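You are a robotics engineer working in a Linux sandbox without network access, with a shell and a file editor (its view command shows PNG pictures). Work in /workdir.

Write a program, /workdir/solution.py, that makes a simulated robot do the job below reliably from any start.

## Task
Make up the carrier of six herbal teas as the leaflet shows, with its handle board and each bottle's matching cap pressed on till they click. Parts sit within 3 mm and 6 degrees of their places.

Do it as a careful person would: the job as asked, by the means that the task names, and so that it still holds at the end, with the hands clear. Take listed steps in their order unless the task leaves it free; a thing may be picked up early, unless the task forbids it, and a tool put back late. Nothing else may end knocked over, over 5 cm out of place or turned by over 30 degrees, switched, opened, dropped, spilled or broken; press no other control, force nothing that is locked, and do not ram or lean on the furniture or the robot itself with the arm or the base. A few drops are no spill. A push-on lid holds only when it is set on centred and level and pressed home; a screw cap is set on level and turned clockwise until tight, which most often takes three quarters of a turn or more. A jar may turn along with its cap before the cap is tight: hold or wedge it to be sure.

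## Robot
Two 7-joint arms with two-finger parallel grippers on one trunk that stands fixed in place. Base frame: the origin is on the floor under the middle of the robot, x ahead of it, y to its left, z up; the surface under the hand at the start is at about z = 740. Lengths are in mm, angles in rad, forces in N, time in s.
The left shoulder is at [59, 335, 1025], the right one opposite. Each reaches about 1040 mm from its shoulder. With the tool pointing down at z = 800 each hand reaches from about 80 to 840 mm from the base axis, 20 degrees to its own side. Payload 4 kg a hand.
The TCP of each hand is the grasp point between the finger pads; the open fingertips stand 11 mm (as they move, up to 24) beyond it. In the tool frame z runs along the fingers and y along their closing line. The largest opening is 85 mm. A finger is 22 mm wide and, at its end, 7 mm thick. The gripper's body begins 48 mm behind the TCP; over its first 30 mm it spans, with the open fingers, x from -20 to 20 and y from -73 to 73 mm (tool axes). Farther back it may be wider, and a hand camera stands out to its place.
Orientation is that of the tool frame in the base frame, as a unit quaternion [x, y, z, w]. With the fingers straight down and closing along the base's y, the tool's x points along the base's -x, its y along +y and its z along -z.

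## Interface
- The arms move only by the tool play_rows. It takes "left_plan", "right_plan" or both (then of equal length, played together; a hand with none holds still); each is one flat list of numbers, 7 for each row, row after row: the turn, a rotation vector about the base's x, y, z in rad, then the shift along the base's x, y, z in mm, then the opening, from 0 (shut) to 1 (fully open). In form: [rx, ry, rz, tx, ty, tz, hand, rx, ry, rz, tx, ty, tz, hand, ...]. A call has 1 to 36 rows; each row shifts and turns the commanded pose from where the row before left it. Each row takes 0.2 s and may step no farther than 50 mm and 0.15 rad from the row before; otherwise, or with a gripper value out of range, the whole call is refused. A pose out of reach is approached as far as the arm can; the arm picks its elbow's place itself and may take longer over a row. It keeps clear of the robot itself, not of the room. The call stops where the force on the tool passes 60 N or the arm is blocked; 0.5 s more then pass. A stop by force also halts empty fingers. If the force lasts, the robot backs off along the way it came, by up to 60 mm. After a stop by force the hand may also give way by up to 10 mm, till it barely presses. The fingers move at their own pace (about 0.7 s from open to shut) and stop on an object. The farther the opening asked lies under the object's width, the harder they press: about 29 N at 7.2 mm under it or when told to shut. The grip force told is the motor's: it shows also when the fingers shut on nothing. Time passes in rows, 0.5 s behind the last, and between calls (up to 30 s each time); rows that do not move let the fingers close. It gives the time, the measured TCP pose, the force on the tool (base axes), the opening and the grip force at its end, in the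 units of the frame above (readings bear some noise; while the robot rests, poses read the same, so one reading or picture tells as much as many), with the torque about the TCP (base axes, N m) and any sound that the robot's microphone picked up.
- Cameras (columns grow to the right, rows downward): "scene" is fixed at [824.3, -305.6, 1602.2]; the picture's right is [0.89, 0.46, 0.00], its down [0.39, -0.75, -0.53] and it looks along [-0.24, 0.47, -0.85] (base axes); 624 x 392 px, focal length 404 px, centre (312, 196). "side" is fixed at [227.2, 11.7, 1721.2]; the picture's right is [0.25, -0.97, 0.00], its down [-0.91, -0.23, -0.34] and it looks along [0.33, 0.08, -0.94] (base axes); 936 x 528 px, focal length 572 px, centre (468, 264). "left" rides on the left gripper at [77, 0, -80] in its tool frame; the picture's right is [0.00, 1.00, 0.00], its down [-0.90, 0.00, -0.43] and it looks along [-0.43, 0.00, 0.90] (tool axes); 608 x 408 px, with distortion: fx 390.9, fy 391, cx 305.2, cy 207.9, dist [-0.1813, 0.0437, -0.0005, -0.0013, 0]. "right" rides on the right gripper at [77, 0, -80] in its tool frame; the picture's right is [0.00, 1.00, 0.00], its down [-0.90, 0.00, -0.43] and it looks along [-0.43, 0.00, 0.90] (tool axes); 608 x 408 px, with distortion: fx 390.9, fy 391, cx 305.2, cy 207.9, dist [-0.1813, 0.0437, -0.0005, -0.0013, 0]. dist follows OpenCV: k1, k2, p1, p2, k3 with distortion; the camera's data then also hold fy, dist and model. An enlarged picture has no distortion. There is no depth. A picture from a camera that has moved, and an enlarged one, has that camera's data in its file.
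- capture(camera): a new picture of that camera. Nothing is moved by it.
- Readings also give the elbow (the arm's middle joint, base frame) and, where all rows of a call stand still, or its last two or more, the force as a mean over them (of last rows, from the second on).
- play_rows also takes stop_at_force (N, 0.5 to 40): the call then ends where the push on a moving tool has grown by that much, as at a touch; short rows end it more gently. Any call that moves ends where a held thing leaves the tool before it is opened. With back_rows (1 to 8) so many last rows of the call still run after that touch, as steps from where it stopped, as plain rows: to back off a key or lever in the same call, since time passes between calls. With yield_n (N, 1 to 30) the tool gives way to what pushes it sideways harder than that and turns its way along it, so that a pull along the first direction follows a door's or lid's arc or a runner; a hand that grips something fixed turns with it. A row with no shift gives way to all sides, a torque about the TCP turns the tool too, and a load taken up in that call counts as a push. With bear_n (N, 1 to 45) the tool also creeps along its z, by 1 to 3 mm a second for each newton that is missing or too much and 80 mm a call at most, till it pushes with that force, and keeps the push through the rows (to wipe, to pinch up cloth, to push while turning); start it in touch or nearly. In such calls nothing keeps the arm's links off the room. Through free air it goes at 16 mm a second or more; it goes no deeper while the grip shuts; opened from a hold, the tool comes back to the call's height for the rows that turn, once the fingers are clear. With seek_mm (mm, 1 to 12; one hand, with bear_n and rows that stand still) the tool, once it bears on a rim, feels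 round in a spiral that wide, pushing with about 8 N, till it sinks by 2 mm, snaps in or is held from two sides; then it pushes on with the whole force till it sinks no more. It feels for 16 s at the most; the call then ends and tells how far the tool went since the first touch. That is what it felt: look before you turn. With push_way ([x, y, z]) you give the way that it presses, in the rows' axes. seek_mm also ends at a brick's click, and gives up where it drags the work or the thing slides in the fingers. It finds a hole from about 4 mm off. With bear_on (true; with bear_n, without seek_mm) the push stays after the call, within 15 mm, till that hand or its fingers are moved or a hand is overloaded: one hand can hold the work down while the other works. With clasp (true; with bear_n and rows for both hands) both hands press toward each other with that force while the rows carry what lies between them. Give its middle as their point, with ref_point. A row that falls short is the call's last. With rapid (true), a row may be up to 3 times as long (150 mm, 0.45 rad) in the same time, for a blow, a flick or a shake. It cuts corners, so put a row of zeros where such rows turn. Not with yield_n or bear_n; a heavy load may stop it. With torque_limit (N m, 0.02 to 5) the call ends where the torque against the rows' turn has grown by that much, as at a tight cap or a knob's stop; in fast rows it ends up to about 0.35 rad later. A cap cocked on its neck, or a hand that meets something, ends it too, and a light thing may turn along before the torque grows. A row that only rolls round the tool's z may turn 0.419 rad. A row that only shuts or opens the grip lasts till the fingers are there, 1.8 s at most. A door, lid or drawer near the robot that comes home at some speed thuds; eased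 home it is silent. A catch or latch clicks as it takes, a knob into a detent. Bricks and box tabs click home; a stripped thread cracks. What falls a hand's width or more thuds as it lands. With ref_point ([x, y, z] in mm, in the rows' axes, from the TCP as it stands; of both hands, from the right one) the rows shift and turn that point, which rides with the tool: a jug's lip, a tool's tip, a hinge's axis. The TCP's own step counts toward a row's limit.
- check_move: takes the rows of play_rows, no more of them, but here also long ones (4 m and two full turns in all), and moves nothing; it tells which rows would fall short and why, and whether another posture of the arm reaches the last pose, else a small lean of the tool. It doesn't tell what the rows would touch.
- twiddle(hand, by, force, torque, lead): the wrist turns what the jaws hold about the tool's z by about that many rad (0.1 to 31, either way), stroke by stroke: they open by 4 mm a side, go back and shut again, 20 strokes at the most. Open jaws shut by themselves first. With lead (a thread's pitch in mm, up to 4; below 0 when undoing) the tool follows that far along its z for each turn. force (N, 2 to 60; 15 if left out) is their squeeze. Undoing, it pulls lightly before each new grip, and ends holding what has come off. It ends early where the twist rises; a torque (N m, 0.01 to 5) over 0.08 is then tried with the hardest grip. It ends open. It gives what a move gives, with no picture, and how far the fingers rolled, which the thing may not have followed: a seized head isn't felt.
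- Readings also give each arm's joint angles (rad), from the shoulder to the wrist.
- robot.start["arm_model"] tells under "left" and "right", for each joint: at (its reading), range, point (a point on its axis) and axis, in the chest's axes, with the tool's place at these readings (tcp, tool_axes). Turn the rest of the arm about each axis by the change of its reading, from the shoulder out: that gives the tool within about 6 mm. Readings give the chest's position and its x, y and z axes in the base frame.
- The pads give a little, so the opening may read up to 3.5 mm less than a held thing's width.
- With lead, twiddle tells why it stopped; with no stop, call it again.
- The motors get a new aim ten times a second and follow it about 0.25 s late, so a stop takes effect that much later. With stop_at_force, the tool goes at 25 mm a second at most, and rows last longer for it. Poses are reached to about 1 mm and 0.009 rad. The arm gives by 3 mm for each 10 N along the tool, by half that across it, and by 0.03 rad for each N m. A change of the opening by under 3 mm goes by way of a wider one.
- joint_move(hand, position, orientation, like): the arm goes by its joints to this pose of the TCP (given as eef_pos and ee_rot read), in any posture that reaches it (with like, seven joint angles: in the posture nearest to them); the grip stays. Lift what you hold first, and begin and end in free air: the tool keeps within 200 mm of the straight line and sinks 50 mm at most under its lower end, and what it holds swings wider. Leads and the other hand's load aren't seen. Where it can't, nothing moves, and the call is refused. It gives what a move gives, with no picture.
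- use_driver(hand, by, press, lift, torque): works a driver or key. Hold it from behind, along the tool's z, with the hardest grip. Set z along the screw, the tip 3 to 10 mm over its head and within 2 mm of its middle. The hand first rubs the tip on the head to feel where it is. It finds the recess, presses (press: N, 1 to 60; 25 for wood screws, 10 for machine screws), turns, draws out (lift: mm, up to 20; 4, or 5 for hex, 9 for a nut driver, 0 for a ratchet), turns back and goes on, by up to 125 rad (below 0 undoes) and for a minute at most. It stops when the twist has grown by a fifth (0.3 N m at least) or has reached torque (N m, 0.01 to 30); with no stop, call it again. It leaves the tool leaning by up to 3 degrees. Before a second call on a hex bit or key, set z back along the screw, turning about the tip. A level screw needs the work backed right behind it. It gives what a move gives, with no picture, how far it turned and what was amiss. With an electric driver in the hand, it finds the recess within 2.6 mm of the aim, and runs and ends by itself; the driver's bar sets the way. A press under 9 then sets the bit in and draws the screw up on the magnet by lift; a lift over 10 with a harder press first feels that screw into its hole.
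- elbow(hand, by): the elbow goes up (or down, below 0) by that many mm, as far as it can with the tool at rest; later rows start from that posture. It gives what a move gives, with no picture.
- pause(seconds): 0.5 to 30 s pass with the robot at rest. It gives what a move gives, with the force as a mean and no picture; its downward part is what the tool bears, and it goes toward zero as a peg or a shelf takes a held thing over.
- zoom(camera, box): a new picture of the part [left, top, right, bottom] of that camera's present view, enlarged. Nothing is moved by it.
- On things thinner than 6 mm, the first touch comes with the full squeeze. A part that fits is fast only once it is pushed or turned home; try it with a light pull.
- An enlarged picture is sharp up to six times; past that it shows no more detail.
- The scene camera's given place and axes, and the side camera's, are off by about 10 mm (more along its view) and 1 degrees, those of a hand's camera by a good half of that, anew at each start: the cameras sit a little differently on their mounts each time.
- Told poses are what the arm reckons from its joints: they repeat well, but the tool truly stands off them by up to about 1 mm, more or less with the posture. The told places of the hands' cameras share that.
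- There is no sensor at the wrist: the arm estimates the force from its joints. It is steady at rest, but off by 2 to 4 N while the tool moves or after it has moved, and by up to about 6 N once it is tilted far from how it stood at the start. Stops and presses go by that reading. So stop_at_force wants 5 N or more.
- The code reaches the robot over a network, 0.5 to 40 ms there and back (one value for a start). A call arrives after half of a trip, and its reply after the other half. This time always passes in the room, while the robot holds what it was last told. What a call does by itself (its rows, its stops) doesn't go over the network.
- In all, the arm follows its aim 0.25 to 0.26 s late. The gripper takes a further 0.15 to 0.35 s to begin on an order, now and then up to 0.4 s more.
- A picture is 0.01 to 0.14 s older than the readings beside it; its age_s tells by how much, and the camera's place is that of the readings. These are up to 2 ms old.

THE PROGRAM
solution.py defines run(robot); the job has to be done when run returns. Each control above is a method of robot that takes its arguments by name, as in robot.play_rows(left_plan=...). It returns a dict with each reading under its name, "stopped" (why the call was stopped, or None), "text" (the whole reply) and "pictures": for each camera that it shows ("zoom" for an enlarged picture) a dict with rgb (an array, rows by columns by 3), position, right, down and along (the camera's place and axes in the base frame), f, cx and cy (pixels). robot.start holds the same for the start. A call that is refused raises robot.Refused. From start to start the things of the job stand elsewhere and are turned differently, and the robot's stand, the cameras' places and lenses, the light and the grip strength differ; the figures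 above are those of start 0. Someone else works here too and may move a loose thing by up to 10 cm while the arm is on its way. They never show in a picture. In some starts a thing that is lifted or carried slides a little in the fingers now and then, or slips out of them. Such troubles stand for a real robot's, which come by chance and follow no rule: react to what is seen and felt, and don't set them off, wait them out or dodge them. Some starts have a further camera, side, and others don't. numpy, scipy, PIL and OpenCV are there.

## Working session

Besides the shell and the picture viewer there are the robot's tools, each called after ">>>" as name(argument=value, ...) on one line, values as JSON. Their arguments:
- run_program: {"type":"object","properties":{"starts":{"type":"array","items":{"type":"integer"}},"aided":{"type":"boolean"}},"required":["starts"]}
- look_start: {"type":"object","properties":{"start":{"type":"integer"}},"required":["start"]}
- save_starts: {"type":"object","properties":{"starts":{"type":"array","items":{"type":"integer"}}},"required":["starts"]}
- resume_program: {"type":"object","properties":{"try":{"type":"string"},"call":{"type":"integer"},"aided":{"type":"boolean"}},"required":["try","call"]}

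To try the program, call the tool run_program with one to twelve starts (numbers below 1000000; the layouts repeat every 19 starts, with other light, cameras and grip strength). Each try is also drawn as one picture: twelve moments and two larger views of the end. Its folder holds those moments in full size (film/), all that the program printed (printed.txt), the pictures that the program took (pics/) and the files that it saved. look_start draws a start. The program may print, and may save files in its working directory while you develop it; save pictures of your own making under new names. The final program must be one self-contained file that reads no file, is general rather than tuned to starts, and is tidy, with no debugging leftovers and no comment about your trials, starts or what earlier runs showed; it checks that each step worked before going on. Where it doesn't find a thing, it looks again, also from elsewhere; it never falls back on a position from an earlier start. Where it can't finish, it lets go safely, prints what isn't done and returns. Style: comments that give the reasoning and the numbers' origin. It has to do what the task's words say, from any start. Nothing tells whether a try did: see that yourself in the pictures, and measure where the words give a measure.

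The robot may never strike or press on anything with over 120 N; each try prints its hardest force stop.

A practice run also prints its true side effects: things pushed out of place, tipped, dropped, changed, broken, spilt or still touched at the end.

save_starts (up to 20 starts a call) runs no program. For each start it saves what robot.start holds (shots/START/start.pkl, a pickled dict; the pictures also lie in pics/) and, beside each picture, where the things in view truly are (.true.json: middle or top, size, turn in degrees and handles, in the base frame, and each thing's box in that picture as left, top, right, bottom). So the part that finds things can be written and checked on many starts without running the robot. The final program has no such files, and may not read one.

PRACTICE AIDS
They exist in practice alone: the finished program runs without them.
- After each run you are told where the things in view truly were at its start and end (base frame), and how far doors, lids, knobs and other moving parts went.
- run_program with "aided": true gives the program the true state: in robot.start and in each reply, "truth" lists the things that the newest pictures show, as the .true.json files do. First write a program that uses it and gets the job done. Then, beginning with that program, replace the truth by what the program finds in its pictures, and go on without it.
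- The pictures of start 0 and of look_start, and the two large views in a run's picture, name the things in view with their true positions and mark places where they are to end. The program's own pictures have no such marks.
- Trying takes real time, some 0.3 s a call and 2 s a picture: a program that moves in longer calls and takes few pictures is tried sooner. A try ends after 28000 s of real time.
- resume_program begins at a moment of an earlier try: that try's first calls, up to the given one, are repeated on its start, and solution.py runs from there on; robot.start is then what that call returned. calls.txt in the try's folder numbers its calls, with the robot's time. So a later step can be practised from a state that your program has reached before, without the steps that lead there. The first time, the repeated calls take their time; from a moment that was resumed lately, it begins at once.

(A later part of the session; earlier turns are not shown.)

```bash
cd /workdir && cat dev/src/60_rescue.py
```

```text
# ---------------------------------------------------------------- getting parts back

# Where the worktop is scanned for a lost part; each scan covers some 200 mm round its site.
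SITES = [(730, -70), (650, 120), (560, -90), (680, -240), (690, 310), (500, 280), (470, 60), (500, -300)]
MEETING = np.array([460.0, -60, 1000])      # where a part changes hands, over the low caps
# The fingertips' pose in the part's frame, the point between the pads, the part's width there,
# how far past that point the pads' leading corner must get, how much deeper it may, and a cost.
Pinch = collections.namedtuple('Pinch', 'pose middle width least deeper cost')


def holds(kind):
    """Where a part can be held: the point between the pads, their closing line, the way in,
    the width, and how far past that point the pads must get and may get."""
    x, y, z = np.eye(3)
    turns = [spin(yaw) for yaw in range(0, 180, 15)]
    if kind in OUTLINE:
        rows = outline(kind)[::4]
        ways = [(row[:3] + 9 * way, y, way, 5, 9, 12) for row, way in zip(rows, np.cross(rows[:, 3:], y))
                if Thing(kind, at(0, 0, 0)).gaps(row[None, :3] - 3 * way)[0] > 0]
        # Flat, a divider is held across its height and the handle by the bar over its hole.
        height, width, half = (33, 66, 44) if kind == 'divider' else (160.5, 19, 22)
        return ways + [(shift * x + height * z, z, way, width, 0.5, 11)
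                       for shift in range(-half, half + 1, 11) for way in (y, -y)]
    if kind == 'bottle':
        ways = [(height * z, a @ y, side * a @ x, width, 9, 13) for a in turns for side in (1, -1)
                for height, width in ((25, 50.6), (45, 50.6), (58, 50.6), (72, 50.6), (119, 31))]
        return ways + [(118 * z, a @ y, -z, 31, 4, 5) for a in turns]
    ways = [(7.25 * z, a @ y, side * z, 38, 1, 5) for a in turns for side in (1, -1)]
    return ways + [(7.25 * z, z, side * a @ x, 14.5, -4, 2) for a in turns[::2] for side in (1, -1)]


@functools.lru_cache(maxsize=None)
def pinches(kind):
    """All ways to hold a part: each hold, with the fingers leaning about their closing line."""
    found = []
    for middle, line, way, width, least, most in holds(kind):
        for lean in np.radians([0, 12, -12, 24, -24, 36, -36, 46, -46] + [4, -4, 8, -8] * (least < 1)):
            fingers = turn(lean * line) @ way
            tips = middle + fingers * (least - 11 * abs(np.sin(lean))) / np.cos(lean)
            # The farther the weight hangs from the pads, the sooner the part swings in them.
            cost = abs(lean) + norm(middle - 0.45 * HEIGHT[kind] * UP) / HEIGHT[kind]
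            for closing in (line, -line):
                axes = np.column_stack([np.cross(closing, fingers), closing, fingers])
                found.append(Pinch((tips, axes), middle, width, least, most - least, cost))
    return found


def spread(pinch):
    """The opening on the way in."""
    return round(pinch.width + (14 if pinch.width == 5 else 10))


def closed(pinch):
    """The tool's pose in the part's frame once the fingers are shut."""
    return backed(pinch.pose, tip(pinch.width))


def reaching(pinch):
    """Points of the open hand at a pinch and on its way in."""
    points = hand_points(spread(pinch))
    return np.vstack([place(backed(pinch.pose, tip(spread(pinch)) + back), points) for back in (0, 15, 45)])


def upright(pinch):
    """Whether the part can be set on its foot from that pinch, the wrist leaning by 47 degrees at most."""
    return pinch.pose[1][2, 2] < -0.68 and abs(pinch.pose[1][2, 1]) < 0.1


def bare(views, points):
    """Whether a third of the views that have these points of the worktop show it grey and
    without an edge; in the others something may stand before it."""
    votes = []
    for view in views:
        uv = view.pixels(points)
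        if view.sees(uv).all():
            rise = max(np.abs(view.read(view.rgb, uv + d) - view.read(view.rgb, uv - d)).mean(1).max()
                       for d in 2 * np.eye(2))
            votes.append(rise < 22 and shares(view.read(view.rgb, uv))['grey'] > 0.97)
    return len(votes) and np.mean(votes) > 0.3


class Rescuer(Bench):
    """Finds a part that has fallen, however it lies, and stands it on the worktop again."""

    def __init__(self, robot):
        super().__init__(robot)
        self.lost = None    # where a part was last seen or felt
        self.vain = 0       # searches of the whole worktop that found nothing
        self.tried = []     # grips on fallen parts: the tool's pose, the part's middle
        self.refused = []   # places where the load could not be set down

    def scan(self, x, y):
        """A view from above a site, and the points of all that stands out in it."""
        hand, x = self.left if y > -110 else self.right, np.clip(x, 520, 720)
        self.park(self.other(hand))
        views = [self.look_from(hand, x + dx, min(y, 360) + dy, 1110, 25 if x > 600 else 15)
                 for dx, dy in ((0, 0), (40, 0), (0, 40), (-40, 0), (0, -40))]
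        return views[0], stereo(views)

    def seek(self, kind, colour):
        """Scans where a part was lost and then all over, each time from other places.
        Gives the part and the cloud of all else."""
        views, clouds = list(self.views), []
        known = [t for t in self.things() if t not in self.unseen]

        def look(site, poses=()):
            view, points = self.scan(*site)
            views.append(view)
            clouds.append(points)
            return find_fallen(nearest(views, view.eye, 6), points, kind, colour, known, poses)

        for site in ([] if self.lost is None else [self.lost[:2]]) + SITES:
            site = np.add(site, ((0, 0), (-35, 55), (35, -55))[self.vain % 3])
            thing, agree = look(site)
            dbg('seek', kind, site, '%.2f' % agree, thing.middle() if agree else '')
            if agree > 0.4 and norm(thing.middle()[:2] - site) > 70:
                thing, agree = look(thing.middle()[:2], [thing.pose])
            if agree > (0.42 if kind == 'bottle' else 0.52):        # glass shows its edges less well
                dbg('FOUND', thing, '%.2f' % agree, thing.middle(), 'tilt %.0f' % np.degrees(angle(thing.pose[1][:, 2], UP)))
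                cloud = np.vstack(clouds)
                cloud = cloud[cloud[:, 2] > TABLE + 7]
                return thing, cloud[np.min([t.gaps(cloud) for t in known + [thing]], 0) > 5]
        self.vain += 1
        raise Setback(f'no {Thing(kind, None, colour)} was found')

    def pick_ways(self, thing, cloud):
        """The pinches that a hand can get to, as (cost, hand, pinch), the best first."""
        tree, alone, ways = cKDTree(cloud), Thing(thing.kind, at(0, 0, 0)), []
        for pinch in pinches(thing.kind):
            pose = join(thing.pose, closed(pinch))
            tilt = angle(pose[1][:, 2], -UP)
            hands = [hand for hand in (self.left, self.right)
                     if tilt < 1.05 and hand.spare(raised(pose, 10)) > 0 and hand.strain(pose) < 1]
            points = reaching(pinch) if hands else None
            if not hands or alone.gaps(points).min() < 1:
                continue
            points = place(thing.pose, points)
            unknown = tree.query(points, distance_upper_bound=12)[0].min() - 1.5
            room, lowest = min(self.clearance(points, thing), unknown), points[:, 2].min()
            if room > 0.3 and lowest > TABLE - 1.5:
                tried = sum(norm(pose[0] - p) + 40 * norm(pose[1] - a) < 25 for (p, a), _ in self.tried)
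                cost = pinch.cost + tilt + 3 / min(room, 8) + 2 * tried + 1.5 * (not upright(pinch))
                if thing.kind == 'bottle':
                    # Held beside its middle, a full bottle swings down in the pads as it is lifted.
                    cost += (norm((place(thing.pose, pinch.middle) - thing.middle())[:2]) / 30) ** 2
                elif thing.kind in OUTLINE and lowest < TABLE + 5:
                    # Where the worktop stops the fingers, leaning pads hold a board by their corners only.
                    cost += 10 * tilt
                ways += [(cost + hand.strain(pose) + 10 / (10 + hand.spare(pose)), hand, pinch)
                         for hand in hands]
        return sorted(ways, key=FIRST)

    def meeting(self, giver, kind, given):
        """How the other hand can take over so that it can stand the part up: its pinch,
        and the part's pose in the air in which both wrists are most at ease."""
        taker, alone, ways = self.other(giver), Thing(kind, at(0, 0, 0)), []
        held = closed(given)
        tree = cKDTree(np.vstack([place(held, hand_points(round(given.width))), reaching(given)]))
        for pinch in filter(upright, pinches(kind)):
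            points = reaching(pinch)
            between = angle(held[1][:, 2], pinch.pose[1][:, 2])
            room = tree.query(points, distance_upper_bound=30)[0].min() if between > 1.2 else 0
            if room > (6 if kind == 'cap' else 9) and alone.gaps(points).min() > 1:
                ways.append((pinch.cost + 20 / min(room, 30), pinch))
        found = [(np.inf, None, None)]
        for (cost, pinch), yaw in itertools.product(sorted(ways, key=FIRST)[:12], (-30, 0, 30)):
            across = unit(pinch.pose[1][:, 2] - held[1][:, 2])      # toward the giver's wrist
            side = spin(yaw) @ [0, 1 if giver is self.left else -1, 0]
            level = Rot.align_vectors([side], [across])[0].as_matrix()
            for roll in np.radians(np.arange(0, 360, 20)):
                axes = turn(roll * side) @ level
                pose = MEETING - axes @ (held[0] + pinch.pose[0]) / 2, axes
                tools = join(pose, held), join(pose, closed(pinch))
                strain = max(giver.strain(tools[0]), taker.strain(tools[1]))
                rising = max(t[1][2, 2] for t in tools)
                # An open bottle's mouth never points down.
                if strain < 1 and rising < 0.1 and (kind != 'bottle' or axes[2, 2] > -0.1):
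                    found.append((cost + 2 * strain + rising, pinch, pose))
        return min(found, key=FIRST)[1:]

    def close_on(self, hand, thing, pinch):
        """From 45 mm before a pinch: looks, feels its way in as deep as it may, and grips."""
        giver = self.other(hand)
        view = hand.look()
        if giver.load is thing:
            view = view.without(giver.fingers(giver.pose))
        pose, agree = fit_freely([view], thing.kind, thing.pose, 2.0, 0.0)
        dbg('close_on', thing, pose[0] - thing.pose[0], '%.2f' % agree)
        if agree < 0.2:
            raise Setback(f'the {thing} has moved', thing.middle())
        thing.pose = pose if agree > 0.4 else thing.pose
        tips = join(thing.pose, pinch.pose)
        way, ready = tips[1][:, 2], backed(tips, tip(spread(pinch)))
        hand.go(backed(ready, 35), pace=15)
        touched = hand.feel(7, (27, 3), (8 + pinch.deeper, 1), way=way)
        short = (ready[0] - hand.pose[0]) @ way
        dbg('felt', touched, '%.1f' % short)
        if short > (1.0 if 0 < pinch.least < 1 else 2.5):
            raise Setback(f'the fingers touched something on the way to the {thing}', thing.middle())
        # The tips swing forward as the fingers close.
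        hand.go(backed(hand.pose if touched else hand.aim, tip(pinch.width) - tip(spread(pinch))), pace=10)
        hand.grip(0)
        for back in (5, 3) if pinch.width == 5 else ():
            if hand.opening > pinch.width + 3:      # the pads hold what it leans on too: a shallower grip
                dbg('SHALLOWER', hand.opening)
                hand.grip(hand.opening + 4)
                hand.go(backed(hand.aim, back), pace=10)
                hand.grip(0)
        if abs(hand.opening - pinch.width) > 3.8:
            raise Setback(f'the fingers missed the {thing}', thing.middle())
        # The pads have squared the part and brought it to their middle.
        hold = undo(backed(pinch.pose, (tips[0] - hand.pose[0]) @ way))
        hand.load, hand.hold, hand.width, hand.first = thing, hold, pinch.width, None
        hand.source = None if upright(pinch) else hand.pose

    def review(self, hand):
        """Looks with both cameras how the load really sits: it may have swung about the
        closing line, which the holder's alone can't tell. Gives that swing in rad."""
        own, load = hand.look(), hand.load
        views = own, self.other(hand).look().without(hand.fingers(own.tool))
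        pivot = join(own.tool, at(0, 0, tip(hand.width) - 10))
        within = join(undo(pivot), join(own.tool, hand.hold))

        def edges(eye):
            rows = silhouette(load.kind, place(undo(within), eye))
            return np.c_[place(within, rows[:, :3]), rows[:, 3:] @ within[1].T]

        # In doubt, it has not swung, or only a little.
        fits = []
        for swing in np.arange(-0.75, 0.8, 0.15):
            start = join(pivot, (np.zeros(3), turn((0, swing, 0))))
            start = nudge(views[1], edges, None, start, lattice((8, 2), 0, (8, 2), 0, (0.06, 0.03), 0))
            pose, agree = fit(views, edges, None, start, (2, 0.7, 2, 0.01, 0.05, 0.01))
            fits.append((pose, agree - 0.15 * abs(swing)))
        fits.append((pivot, fit(views, edges, None, pivot, (1, 0.7, 1, 0.01, 0.01, 0.01))[1] + 0.04))
        pose, agree = max(fits, key=SECOND)
        dbg('review', load, '%.2f' % agree, place(undo(pivot), pose[0]), np.degrees(rotvec(pivot[1].T @ pose[1])))
        shift, axes = join(undo(pivot), pose if agree > 0.33 else pivot)
        swing = rotvec(axes) * (0, 1, 0)
        load.pose = join(join(pivot, (shift * (1, 0, 1), turn(swing))), within)
        hand.hold = join(undo(own.tool), load.pose)
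        return abs(swing[1])

    def hand_over(self, giver, given):
        """The other hand takes the load over in the air. If the load
        has swung in the pads, the meeting is planned anew."""
        taker, thing = self.other(giver), giver.load
        for last in (False, False, True):
            given = given._replace(pose=backed(undo(giver.hold), -tip(given.width)))
            pinch, pose = self.meeting(giver, thing.kind, given)
            if not pinch:
                raise Setback(f'the {thing} cannot change hands as it is held')
            self.travel(giver, giver.carrying(pose))
            ready = backed(join(pose, pinch.pose), tip(spread(pinch)))
            taker.go(*taker.route(taker.aim, backed(ready, 130))[1:], opening=spread(pinch), pace=30)
            if self.review(giver) < 0.15 or last:
                break
            self.park(taker)
        taker.go(backed(join(thing.pose, pinch.pose), tip(spread(pinch)) + 45), pace=20)
        self.close_on(taker, thing, pinch)
        giver.let_go(min(WIDE, giver.width + 14))
        giver.go(backed(giver.aim, 30), backed(giver.aim, 110), pace=15)
        self.park(giver)

    def spots(self, hand):
        """Free places on the worktop for the load, those with most room round them first.
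        Places from which it is hard to take again come last."""
        load = hand.load
        foot = np.unique(load.points()[:, :2].round(), axis=0) @ np.eye(2, 3)
        places = lattice((165, 15), (315, 15), (180, 15)) + (585, 115, 0)       # x, y, yaw within reach
        feet = np.einsum('kij,nj->kni', spin(places[:, 2:])[:, :2], foot) + places[:, None, :2]
        # The gripper passes over the caps and the rack, but needs room beside taller things.
        others = np.vstack([hull for t in self.things() for hull in t.hulls()])
        tall = others[others[:, 2] > TABLE + 30]
        low, high = (cKDTree(some[:, :2]).query(feet)[0].min(1) for some in (others, tall))
        far = norm(places[:, :2] - hand.aim[0][:2], axis=1)
        cost = 50 / np.clip(low, 1, 30) + 250 / np.clip(high, 1, 110) + far / 300
        around = (foot[:, None] + lattice((8, 4), (8, 4), 0)).reshape(-1, 3)
        fingers, awkward = hand_points(round(hand.width + 20)), []
        for k in np.argsort(cost + 99 * (low < 11))[:min(2500, (low >= 11).sum())]:
            pose = at(*places[k, :2], TABLE, places[k, 2])
            there = hand.carrying(pose)
            if (hand.spare(raised(there, 30)) > 0 and hand.strain(there) < 1
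                    and bare(self.views, place(pose, around)) and self.clearance(place(there, fingers)) > 6):
                if len(awkward) < 150 and not self.handy(Thing(load.kind, pose, load.colour)):
                    awkward.append(pose)
                else:
                    yield pose
        yield from awkward

    def set_down(self, hand):
        """Stands the load on the worktop, by touch. A board stands on its edge. A place
        where that fails is not tried again, be it out of reach or not free after all."""
        load, touches = hand.load, 0
        for pose in self.spots(hand):
            if any(apart(pose, other) < 60 for other in self.refused):
                continue
            dbg('set_down', load, pose[0], heading(pose[1][:, 0]))
            self.refused.append(pose)
            there = hand.carrying(pose)
            self.travel(hand, hand.within_reach(raised(there, 30)), above=True)
            hand.go(hand.within_reach(raised(there, 60)), raised(there, 28), pace=20)
            hand.feel(7, (14, 3), (24, 1.5))
            over, touches = join(hand.pose, hand.hold)[0][2] - TABLE, touches + 1
            dbg('stood %.1f' % over)
            hand.go(hand.pose)
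            if over < 11 or touches > 3:        # on a cap it would stand 14.5 mm high
                # The fingers are drawn back till nothing of the load is left between them.
                points = hand.load_points()
                depth = tip(hand.width) - points[np.abs(points[:, 0]) < 25, 2].min(initial=0)
                hand.let_go(hand.width + 20)
                load.pose, self.refused = pose, []
                self.loose.append(load)
                clear = backed(hand.aim, np.clip(depth + 8, 25, 80))
                hand.go(clear, hand.within_reach(raised(clear, 20)), pace=12)
                return
        raise Setback(f'there is no free place for the {load}')

    def lay_back(self, hand):
        """Lays the load where and as it was picked up, by touch."""
        self.travel(hand, hand.within_reach(raised(hand.source, 40)))
        hand.feel(7, (45, 2))
        hand.let_go(min(WIDE, hand.width + 10))
        hand.go(backed(hand.pose, 45), pace=12)

    def best_way(self, thing, cloud):
        """The hand and pinch for a part, if there is one from which it can be stood up."""
        for _, hand, pinch in self.pick_ways(thing, cloud)[:12]:
            if upright(pinch) or self.meeting(hand, thing.kind, pinch)[0]:
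                return hand, pinch
        return None, None

    def press_on(self, hand, tips, opening, force):
        """Brings the fingertips down on something by touch; tips is their pose on it."""
        self.park(self.other(hand))
        self.travel(hand, hand.within_reach(raised(backed(tips, tip(opening)), 25)), opening)
        return hand.feel(force, (12, 3), (34, 1.0))

    def slides(self, thing, cloud, opening):
        """Ways to draw a part aside, as (hand, its fingertips' pose, shift), those that end on
        open worktop first. It may shove caps on its way, but nothing else."""
        body, tree = place(thing.pose, thing.points()), cKDTree(cloud)
        others = [t for t in self.things() if t is not thing and t.kind != 'cap']
        plan = cKDTree(np.vstack([cloud] + [hull for t in others for hull in t.hulls()])[:, :2])

        def hits(points):
            return ((np.min([t.gaps(points) for t in others], 0) < -2) | (tree.query(points)[0] < 2.5)).sum()

        def crowding(shift):
            x, y, _ = thing.middle() + shift
            afar = max(0, abs(x - 580) - 120) + max(0, abs(y - 100) - 280)  # from where the hands work well
            near = np.exp(-plan.query((body + shift)[:, :2])[0] / 25).mean()
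            return near + (afar + norm(shift) / 3) / 300

        def can_draw(hand, tips, way):
            poses = [backed((tips[0] + s, tips[1]), tip(opening)) for s in (*way[::3], way[-1])]
            if any(hand.spare(raised(pose, 25)) < 0 or hand.strain(pose) > 1 for pose in poses):
                return False
            points = np.vstack([place(raised(pose, 7), hand_points(opening)) for pose in poses])
            return (self.clearance(points, thing) > 2
                    and tree.query(points, distance_upper_bound=4)[0].min() > 3)

        tops = thing.middle() + np.outer((0, 35, -35) if thing.kind in OUTLINE else (0,), thing.pose[1][:, 0])
        tops[:, 2] = [body[norm((body - top)[:, :2], axis=1) < 22, 2].max() for top in tops]
        grips = [(hand, (top, tool(yaw, tilt))) for top in tops for tilt in (5, 15, 25, 35)
                 for yaw in (0, -30, 30, -60, 60) for hand in (self.left, self.right)]
        at_first = hits(body)
        for shift in sorted((s for s in lattice((135, 15), (135, 15), 0) if norm(s) > 25), key=crowding):
            way = np.outer(np.linspace(0, 1, int(norm(shift) / 5)), shift)
            if all(hits(body + s) <= at_first + 2 for s in way):
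                yield from itertools.islice(((*grip, shift) for grip in grips if can_draw(*grip, way)), 1)

    def draw_aside(self, thing, cloud):
        """Draws a part, with the fingertips pressed on its top, to where it can be gripped."""
        opening, here = 30 * (thing.kind in OUTLINE), thing.pose
        ways = list(itertools.islice(self.slides(thing, cloud, opening), 30))
        if not ways:
            raise Setback(f'the {thing} cannot be gripped as it lies', thing.middle())

        def cost(way):
            thing.pose = here[0] + way[2], here[1]
            if thing.kind in OUTLINE and abs(here[1][2, 1]) > 0.9:
                thing.pose = laid_flat(thing)
            return min(map(FIRST, self.pick_ways(thing, cloud)), default=99)

        hand, tips, shift = ways[np.argmin([cost(way) + rank / 30 for rank, way in enumerate(ways)])]
        thing.pose = here[0] + shift, here[1]
        dbg('DRAW', hand.side, thing, tips[0], shift, len(ways))
        self.lost = thing.middle()
        if self.press_on(hand, tips, opening, 7):
            rows = int(norm(shift) / 5)
            hand.play([(STILL, shift / rows)] * rows, bear_n=8)
        hand.play([(STILL, 6 * UP)] * 4)
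        hand.rebase()       # the tool has crept to keep its push

    def make_room(self, thing, cloud):
        """Moves away a standing part that bars a pinch, or else the fallen part itself."""
        loose, self.loose = self.loose, []
        pinch = self.best_way(thing, cloud)[1]
        self.loose = loose
        if pinch and loose:
            points = place(thing.pose, reaching(pinch))
            barring = min(loose, key=lambda t: t.gaps(points).min())
            if barring.gaps(points).min() < 1 and self.best_way(barring, cloud)[1]:
                self.loose.remove(barring)
                self.fallen.append(barring)
                return self.rescue(barring, cloud)
        return self.draw_aside(thing, cloud)

    def rescue(self, thing, cloud):
        """Picks a part up as it lies, changes hands if it can't be stood up so, and sets it down.
        Two grips that failed at one place mean that something unseen is in the way."""
        hand, pinch = self.best_way(thing, cloud)
        if not pinch:
            self.make_room(thing, cloud)
            return
        if sum(norm(thing.middle() - middle) < 12 for _, middle in self.tried) % 3 == 2:
            self.tried.append((thing.pose, thing.middle()))
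            self.draw_aside(thing, cloud)
            return
        ready = backed(join(thing.pose, pinch.pose), tip(spread(pinch)))
        dbg('RESCUE', hand.side, pinch.middle, pinch.width, 'tilt %.0f' % np.degrees(angle(ready[1][:, 2], -UP)), '' if upright(pinch) else 'handover')
        self.tried.append((join(thing.pose, closed(pinch)), thing.middle()))
        self.park(self.other(hand))
        self.travel(hand, hand.within_reach(backed(ready, 45)), spread(pinch))
        self.close_on(hand, thing, pinch)
        self.fallen.remove(thing)
        hand.feel(25, (25, 3), way=UP)      # gently, as it may be caught under something
        if not upright(pinch):
            self.hand_over(hand, pinch)
            hand = self.other(hand)
        self.set_down(hand)
        self.park(hand)
```

```bash
cd /workdir && cat dev/src/40_things.py && cat dev/t_plan.py dev/t_reach.py
```

```text
# ---------------------------------------------------------------- the parts
# Each has its origin in the middle of its foot and its z up; a board's x runs along it.
# The carrier's x points away from the robot and its y to the left. The sizes are
# those of the kit's parts, measured in close pictures.

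FLOOR = 8.0     # the carrier's floor
HEIGHT = {'carrier': 62.0, 'divider': 66.0, 'handle': 170.0, 'bottle': 124.0, 'cap': 14.5}
WIDTH = {'divider': 5.0, 'handle': 5.0, 'bottle': 31.0, 'cap': 38.0}     # between the pads
SOLIDS = {
    'carrier': [((61.5 * x, 91.5 * y, 31), (4 if x else 65.5, 4 if y else 95.5, 31), False)
                for x, y in ((1, 0), (-1, 0), (0, 1), (0, -1))] + [((0, 0, 4), (60, 90, 4), False)],
    'rack': [((0, 0, -2), (56, 57, 2), False), ((50, 0, 7), (6, 57, 7), False),
             ((-50, 0, 7), (6, 57, 7), False)],
    'divider': [((0, 0, 33), (56.5, 2.5, 33), False)],
    'handle': [((0, 0, 41), (86.5, 2.5, 41), False), ((0, 0, 104), (76, 2.5, 22), False),
               ((47.5, 0, 148), (7.5, 2.5, 22), False), ((-47.5, 0, 148), (7.5, 2.5, 22), False),
               ((0, 0, 160.5), (40, 2.5, 9.5), False)],
    'bottle': [((0, 0, 48), (25.5, 25.5, 48), True), ((0, 0, 110), (18, 18, 14), True)],
    'cap': [((0, 0, 7.25), (19, 19, 7.25), True)]}
# One half of a board's outline (x, z), from the foot up to the middle of the top,
# and the rest of that half's edges, with the wood on their left.
OUTLINE = {
    'divider': [(56.5, 0), (56.5, 66), (5.5, 66), (3.25, 61), (3.25, 33)],
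    'handle': [(86.5, 0), (86.5, 68), (55, 126), (55, 155), (53, 162.5), (47.5, 168), (40, 170), (0, 170)]}
LOWER_EDGES = {
    'divider': [[(0, 0), (56.5, 0)], [(3.25, 33), (0, 33)]],
    'handle': [[(0, 0), (24.5, 0), (26.75, 5), (26.75, 33), (33.25, 33), (33.25, 5), (35.5, 0), (86.5, 0)],
               [(0, 151), (27.5, 151), (36.3, 147.3), (40, 138.5), (36.3, 129.7), (27.5, 126), (0, 126)]]}
SQUARE = (1, -1), (1, 1), (-1, 1), (-1, -1), (1, -1)
RIM = np.vstack([path(*[(x * a, y * b, 62) for a, b in SQUARE[::sense]])
                 for x, y, sense in ((65.5, 95.5, 1), (57.5, 87.5, -1))])
MOUTH, TEA_LINE = ring(13.07, 124, -1), ring(18.5, 101.5)     # inside the lip; the white neck's foot
CAP_TOP = ring(18.95, 14.5)


def outline(kind):
    """All edges of a board's middle plane."""
    lines = [OUTLINE[kind]] + LOWER_EDGES[kind]
    half = np.vstack([path(*[(x, 0, z) for x, z in line]) for line in lines])
    return np.vstack([half, half * [-1, 1, 1, 1, 1, -1]])


def board_edges(kind, eye):
    """The edges of a board's narrow faces, which are lit from above, as far as they face the eye."""
    rows = []
    for side in (1, -1):
        corners = np.array([(side * x, 0, z) for x, z in OUTLINE[kind]], float)
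        facing = [side * np.cross(b - a, eye - a)[1] > 0.15 * norm(b - a) * norm(eye - a)
                  and b[0] * side < a[0] * side and b[2] >= a[2] for a, b in zip(corners, corners[1:])]
        y = np.array([0, 2.5 * side, 0])
        for k in np.nonzero(facing)[0]:
            a, b = corners[k], corners[k + 1]
            rows += [path(a + y, b + y), path(b - y, a - y)]
            if not facing[k - 1]:
                rows.append(path(a - 0.7 * y, a + 0.7 * y, step=0.5))
            if b[0] and not facing[k + 1]:
                rows.append(path(b + 0.7 * y, b - 0.7 * y, step=0.5))
    rows = np.vstack(rows or [path((-9, 2.5, 0), (9, 2.5, 0))])
    # The handle's head, 55 mm to each side at z = 160, hides some of its shoulders round z = 97.
    past = rows[:, 0] + (eye[0] - rows[:, 0]) * (160 - rows[:, 2]) / max(1.0, eye[2] - 100)
    return rows[(kind != 'handle') | (np.abs(rows[:, 2] - 97) > 30) | (np.abs(past) > 55)]


def board_top(kind):
    rows = board_edges(kind, 999 * UP)
    return rows[rows[:, 2] == HEIGHT[kind]]


def bottle_edges(eye):
    """The mouth, and the neck's foot where the collar (radius 17.8, 10 mm higher) doesn't hide it."""
    past = TEA_LINE[:, :2] + (eye[:2] - TEA_LINE[:, :2]) * 10 / max(20.0, eye[2] - 101.5)
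    return np.vstack([MOUTH, TEA_LINE[norm(past, axis=1) > 18.4]])


def bottle_paint(eye):
    """Points on a bottle's shoulder and on its label's borders, as far as they face the eye.
    The shoulder slopes; the label is only clear from 20 degrees off the vertical."""
    points = rings(((21, 98), (22.5, 95), (25.3, 73.5), (25.3, 22.5)))
    out = points[:, :2] @ eye[:2] / 25 - 25
    return points[out > np.where(points[:, 2] > 90, -10, 0.35 * eye[2] - 25)]


class Thing:
    def __init__(self, kind, pose, colour=None):
        self.kind, self.pose, self.colour = kind, pose, colour
        self.mix = TINT.get(colour) if kind == 'cap' else BLUE if kind == 'bottle' else WOOD
        self.seat = None        # its pose in the carrier, once it is in
        self.turn = np.eye(3)   # which way round it goes into its seat

    def __str__(self):
        return ' '.join(filter(None, (self.colour, self.kind)))

    def edges(self, eye):
        """Its clearest edges as it stands, seen from above."""
        if self.kind in OUTLINE:
            return board_edges(self.kind, eye)
        return bottle_edges(eye) if self.kind == 'bottle' else RIM if self.kind == 'carrier' else CAP_TOP

    def middle(self):
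        return place(self.pose, (0, 0, HEIGHT.get(self.kind, 0) / 2))

    def points(self):
        return np.vstack([skin(solid) for solid in SOLIDS[self.kind]])

    def hulls(self, above=-np.inf):
        """Its solids as clouds of points, as far as they stand above a height."""
        clouds = [place(self.pose, skin(solid)) for solid in SOLIDS[self.kind]]
        return [np.maximum(c, [-np.inf, -np.inf, above]) for c in clouds if c[:, 2].max() > above + 3]

    def gaps(self, points):
        """The distances of points from it; below 0 inside."""
        local, least = place(undo(self.pose), points), np.inf
        for middle, half, is_round in SOLIDS[self.kind]:
            d = np.abs(local - middle)
            if is_round:
                d[..., 0], d[..., 1] = np.hypot(d[..., 0], d[..., 1]), 0
            d -= half
            least = np.minimum(least, norm(np.maximum(d, 0), axis=-1) + np.minimum(d.max(-1), 0))
        return least

    def fitted(self, views, ways=None, rise=1.5):
        """Its pose in the views, standing level, and how well that agrees. It is
        also tried after the best of the ways, as the nearest view has it."""
        slack = 3, 3, rise, 0, 0, 0.0 if self.kind in ('bottle', 'cap') else 0.03
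        starts = [self.pose]
        if ways is not None:
            view = nearest(views, self.pose[0], 1)[0]
            starts.insert(0, nudge(view, self.edges, self.mix, self.pose, ways))
        return max((fit(views, self.edges, self.mix, pose, slack) for pose in starts), key=SECOND)

    def tint(self, views):
        """The shares of colours on a board's face, a cap's top, or a bottle's tea and label."""
        found = []
        for view in views:
            if self.kind in OUTLINE:
                rows = outline(self.kind)
                points = rows[:, :3] + 5 * np.cross(rows[:, 3:], (0, 1, 0))
            elif self.kind == 'cap':
                points = rings((r, 14.5) for r in (3, 7, 11, 15))
            else:
                points = bottle_paint(place(undo(self.pose), view.eye))
            if len(points):
                found.append(view.colours(place(self.pose, points)))
        return shares(np.vstack(found) if found else [])


def over_rim(things):
    """What of these things stands well over the carrier's rim, and so may hide it."""
    return [hull for t in things for hull in t.hulls(TABLE + HEIGHT['carrier'] + 13)]


def tea(tint):
    """A bottle's colour. The green ones' tea is nearly black: only their labels have it."""
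    return max(TINT, key=lambda colour: tint[colour] + (0.25 if colour == 'green' else 0))


def hollow(views, pose):
    """Whether what is taken for a cap's top is its open end. Seen at a slant, the inner
    wall then shows on the far side, under half as bright as the rest; a top is even."""
    rim, ratios = ring(1, 0)[:, :3], []
    for view in views:
        eye = place(undo(pose), view.eye) - (0, 0, 14.5)
        slant, far = np.hypot(*eye[:2]) / max(eye[2], 1e-3), rim[rim @ unit(eye * (1, 1, 0)) < -0.8]
        if 0.25 < slant < 1.1:
            wall, floor = (view.colours(place(pose, far * r + (0, 0, 14.5))) for r in (16 - 5 * slant, -9))
            if len(wall) == len(floor) == len(far):
                ratios.append(np.median(wall.sum(1)) / (np.median(floor.sum(1)) + 1))
    return bool(ratios) and np.median(ratios) < 0.66


def slotted(views, pose, colour):
    """Whether what is taken for a cap is the other job's plug of like size. That has slots,
    a quarter darker and duller than the rest; a gleam on a cap changes only one of the two."""
    top, ratios = place(pose, rings((r, 14.5) for r in (3, 6, 9, 12))), []
    for view in views:
        rgb, from_above = view.colours(top), angle(view.eye - top[0], pose[1][:, 2]) < 0.9
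        if from_above and len(rgb) == len(top) and shares(rgb)[colour] > 0.8:
            ratios.append(max(np.percentile(v, 3) / np.median(v) for v in (rgb.sum(1), rgb @ TINT[colour])))
    return bool(ratios) and np.median(ratios) < 0.86


def slot_lead(views, pose):
    """How much more a divider's upper half shows the slot than its lower half, as a
    logarithm: above 0 if the pose has it the right way up, below 0 if not."""
    leads, z = [], np.r_[44:63:2, 4:23:2]
    for view in views:
        left, middle, right = (view.colours(place(pose, np.outer(z, UP) + (x, 0, 0))) for x in (-9, 0, 9))
        facing = abs(unit(place(undo(pose), view.eye) - 33 * UP)[1]) > 0.2
        if facing and len(left) == len(middle) == len(right) == len(z):
            unlike = np.minimum(np.abs(middle - left).sum(1), np.abs(middle - right).sum(1))
            upper, lower = np.median(unlike.reshape(2, -1), 1) + 2      # the grain is 2 grey levels
            leads.append(np.log(upper / lower))
    return np.mean(leads) if leads else 1.0


# A part in plain view agrees with its edges to 0.7 or more; clutter agrees by chance to
# about 0.3. The limits from here on lie between, lower where a part may be half hidden.

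def find_carrier(views, hidden, before):
    """The carrier anywhere in reach, or where it was before, less what the parts in it hide."""
    peaks = search(views, RIM, WOOD, TABLE, (620, 120), (230, 250), np.arange(-60, 61, 1.5), 2)
    fits = [Thing('carrier', pose).fitted(views) for pose, _ in peaks]
    if before:
        fits.append(before.fitted([view.without(hidden) for view in views]))
    dbg('carrier?', [(pose[0], round(agree, 2)) for pose, agree in fits])
    pose = max([(None, 0.55)] + fits, key=SECOND)[0]
    return pose and Thing('carrier', pose)


def find_boards(views, kind, before):
    """Boards that stand where one stood before, or in the rack, whose plate is 4 mm thick."""
    peaks = search(views, board_top(kind), WOOD, TABLE + 4, (720, -80), 150, np.arange(-45, 46, 2.0), 4)
    found, boards = [], []
    for poses, sure in ((before, 0.43), ([pose for pose, score in peaks if score > 0.5], 0.52)):
        fits = [Thing(kind, pose).fitted(views, lattice((9, 1), 0, 0, 0, 0, 0)) for pose in poses]
        found += [(pose, agree) for pose, agree in fits
                  if agree > sure and (kind == 'handle' or slot_lead(views, pose) > 0.2)]
    dbg(kind + '?', [(pose[0], round(agree, 2)) for pose, agree in found])
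    for pose, _ in sorted(found, key=SECOND, reverse=True):
        if all(norm(board.pose[0] - pose[0]) > 30 for board in boards):
            boards.append(Thing(kind, pose))
    return boards


def find_bottles(views, middle, half, sure=0.55):
    """Bottles that stand on the worktop, by their mouths; a ring with only grey under it is none."""
    found = []
    for pose, _ in search(views, MOUTH, BLUE, TABLE, middle, half, count=int(np.max(half) / 12) + 1):
        bottle = Thing('bottle', pose)
        bottle.pose, agree = bottle.fitted(views)
        tint = bottle.tint(views)
        if agree > sure and tint['grey'] < 0.85:
            bottle.colour = tea(tint)
            found.append((bottle, agree))
    return [bottle for bottle, _ in sorted(found, key=SECOND, reverse=True)]


def find_caps(views, colour, middle, half):
    """Discs of the cap's size and colour that lie top up on the grey worktop:
    the leaflet's printed caps have brown round them."""
    found = []
    for pose, _ in search(views, CAP_TOP, TINT[colour], TABLE, middle, half, count=8):
        cap = Thing('cap', pose, colour)
        near = sorted((v for v in views if v.sees(v.pixels(place(pose, CAP_TOP[:, :3]))).mean() > 0.7),
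                      key=lambda v: -cap.tint([v])[colour])[:2]
        if not near:
            continue
        cap.pose, agree = cap.fitted(near)
        around = shares(near[0].colours(place(cap.pose, ring(28, 7)[:, :3])))['grey']
        if (agree > 0.6 and cap.tint(near[:1])[colour] > 0.8 and around > 0.35
                and not hollow(views, cap.pose) and not slotted(views, cap.pose, colour)):
            found.append(cap)
    return found
from lib import *
import json
class Fake:
    def __init__(s,start): s.start=start
def truth(n):
    T={}
    for f in glob.glob(f'shots/{n}/**/*.true.json',recursive=True):
        J=json.load(open(f));J=J if isinstance(J,list) else J.get('things',J)
        for t in J: T[t['name'],tuple(t['centre'])]=t
    return list(T.values())
def job_of(n):
    j=Job(Fake(pickle.load(open(f'shots/{n}/start.pkl','rb'))))
    for t in truth(n):
        c=t['centre'];nm=t['name']
        if 'carrier' in nm: j.carrier=Thing('carrier',at(c[0],c[1],740,t['yaw']+90))
        elif 'divider' in nm: j.loose.append(Thing('divider',at(c[0],c[1],744,t['yaw'])))
        elif 'handle' in nm: j.loose.append(Thing('handle',at(c[0],c[1],744,t['yaw'])))
        elif 'tea bottle' in nm: j.loose.append(Thing('bottle',at(c[0],c[1],740),nm.split()[0]))
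        elif 'bottle cap' in nm: j.loose.append(Thing('cap',at(c[0],c[1],740),nm.split()[0]))
    j.rack=Thing('rack',at(749,-75,744))
    return j
if __name__=='__main__':
  for n in range(19):
    j=job_of(n);o=[];t0=time.time();H=None
    for k,(kind,col,seat) in enumerate(STEPS):
        h=j.right if kind=='handle' else j.left;g=j.goal(seat)
        if k==1:
            H=[t for t in j.loose if t.kind=='handle'][0];o.append('(%.0f)'%min(j.choose(h,t,g)[0] for t in j.loose if t.kind==kind));j.loose.remove(H)
        if k==2:j.loose.append(H)
        P=[(j.choose(h,t,g),t) for t in j.loose if (t.kind,t.colour)==(kind,col)]
        if not P: o.append('--');continue
        p,t=min(P,key=lambda f:f[0][0])
        o.append('INF' if p[0]==np.inf else '%.0f:%d/%d/%d'%(p[0],p[4],p[5],round(heading(p[2][1][:,0]))))
        j.loose.remove(t);t.pose=g;j.placed.append(t)
    print(n,' '.join(o),'%.0fs'%(time.time()-t0))
import sys;sys.path.insert(0,'/workdir/dev')
from t_plan import *
for n in (96,1,20,39,58,77,102):
    j=job_of(n);j.dot=1;h=j.right
    s=j.robot.start
    g=j.goal(STEPS[2][2])
    print(n,'chest',s['chest position'],'sh',h.shoulder,'%.1f %.1f %.1f'%(h.upper,h.fore,h.length),'carrier',j.carrier.pose[0],'%.1f'%heading(j.carrier.pose[1][:,0]),[round(h.spare(raised(join(g,grip_on('handle',t,0)),72)),1) for t in (40,43,46,49,52,55,60)])
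for n in range(19):
    j=job_of(n);j.dot=1;h=j.right
    g=j.goal(STEPS[2][2])
    print(n,'carrier',j.carrier.pose[0],'%.1f'%heading(j.carrier.pose[1][:,0]),np.array([h.spare(raised(join(g,grip_on('handle',t,0)),72)) for t in (40,43,46,49,52,55,60)]))
```

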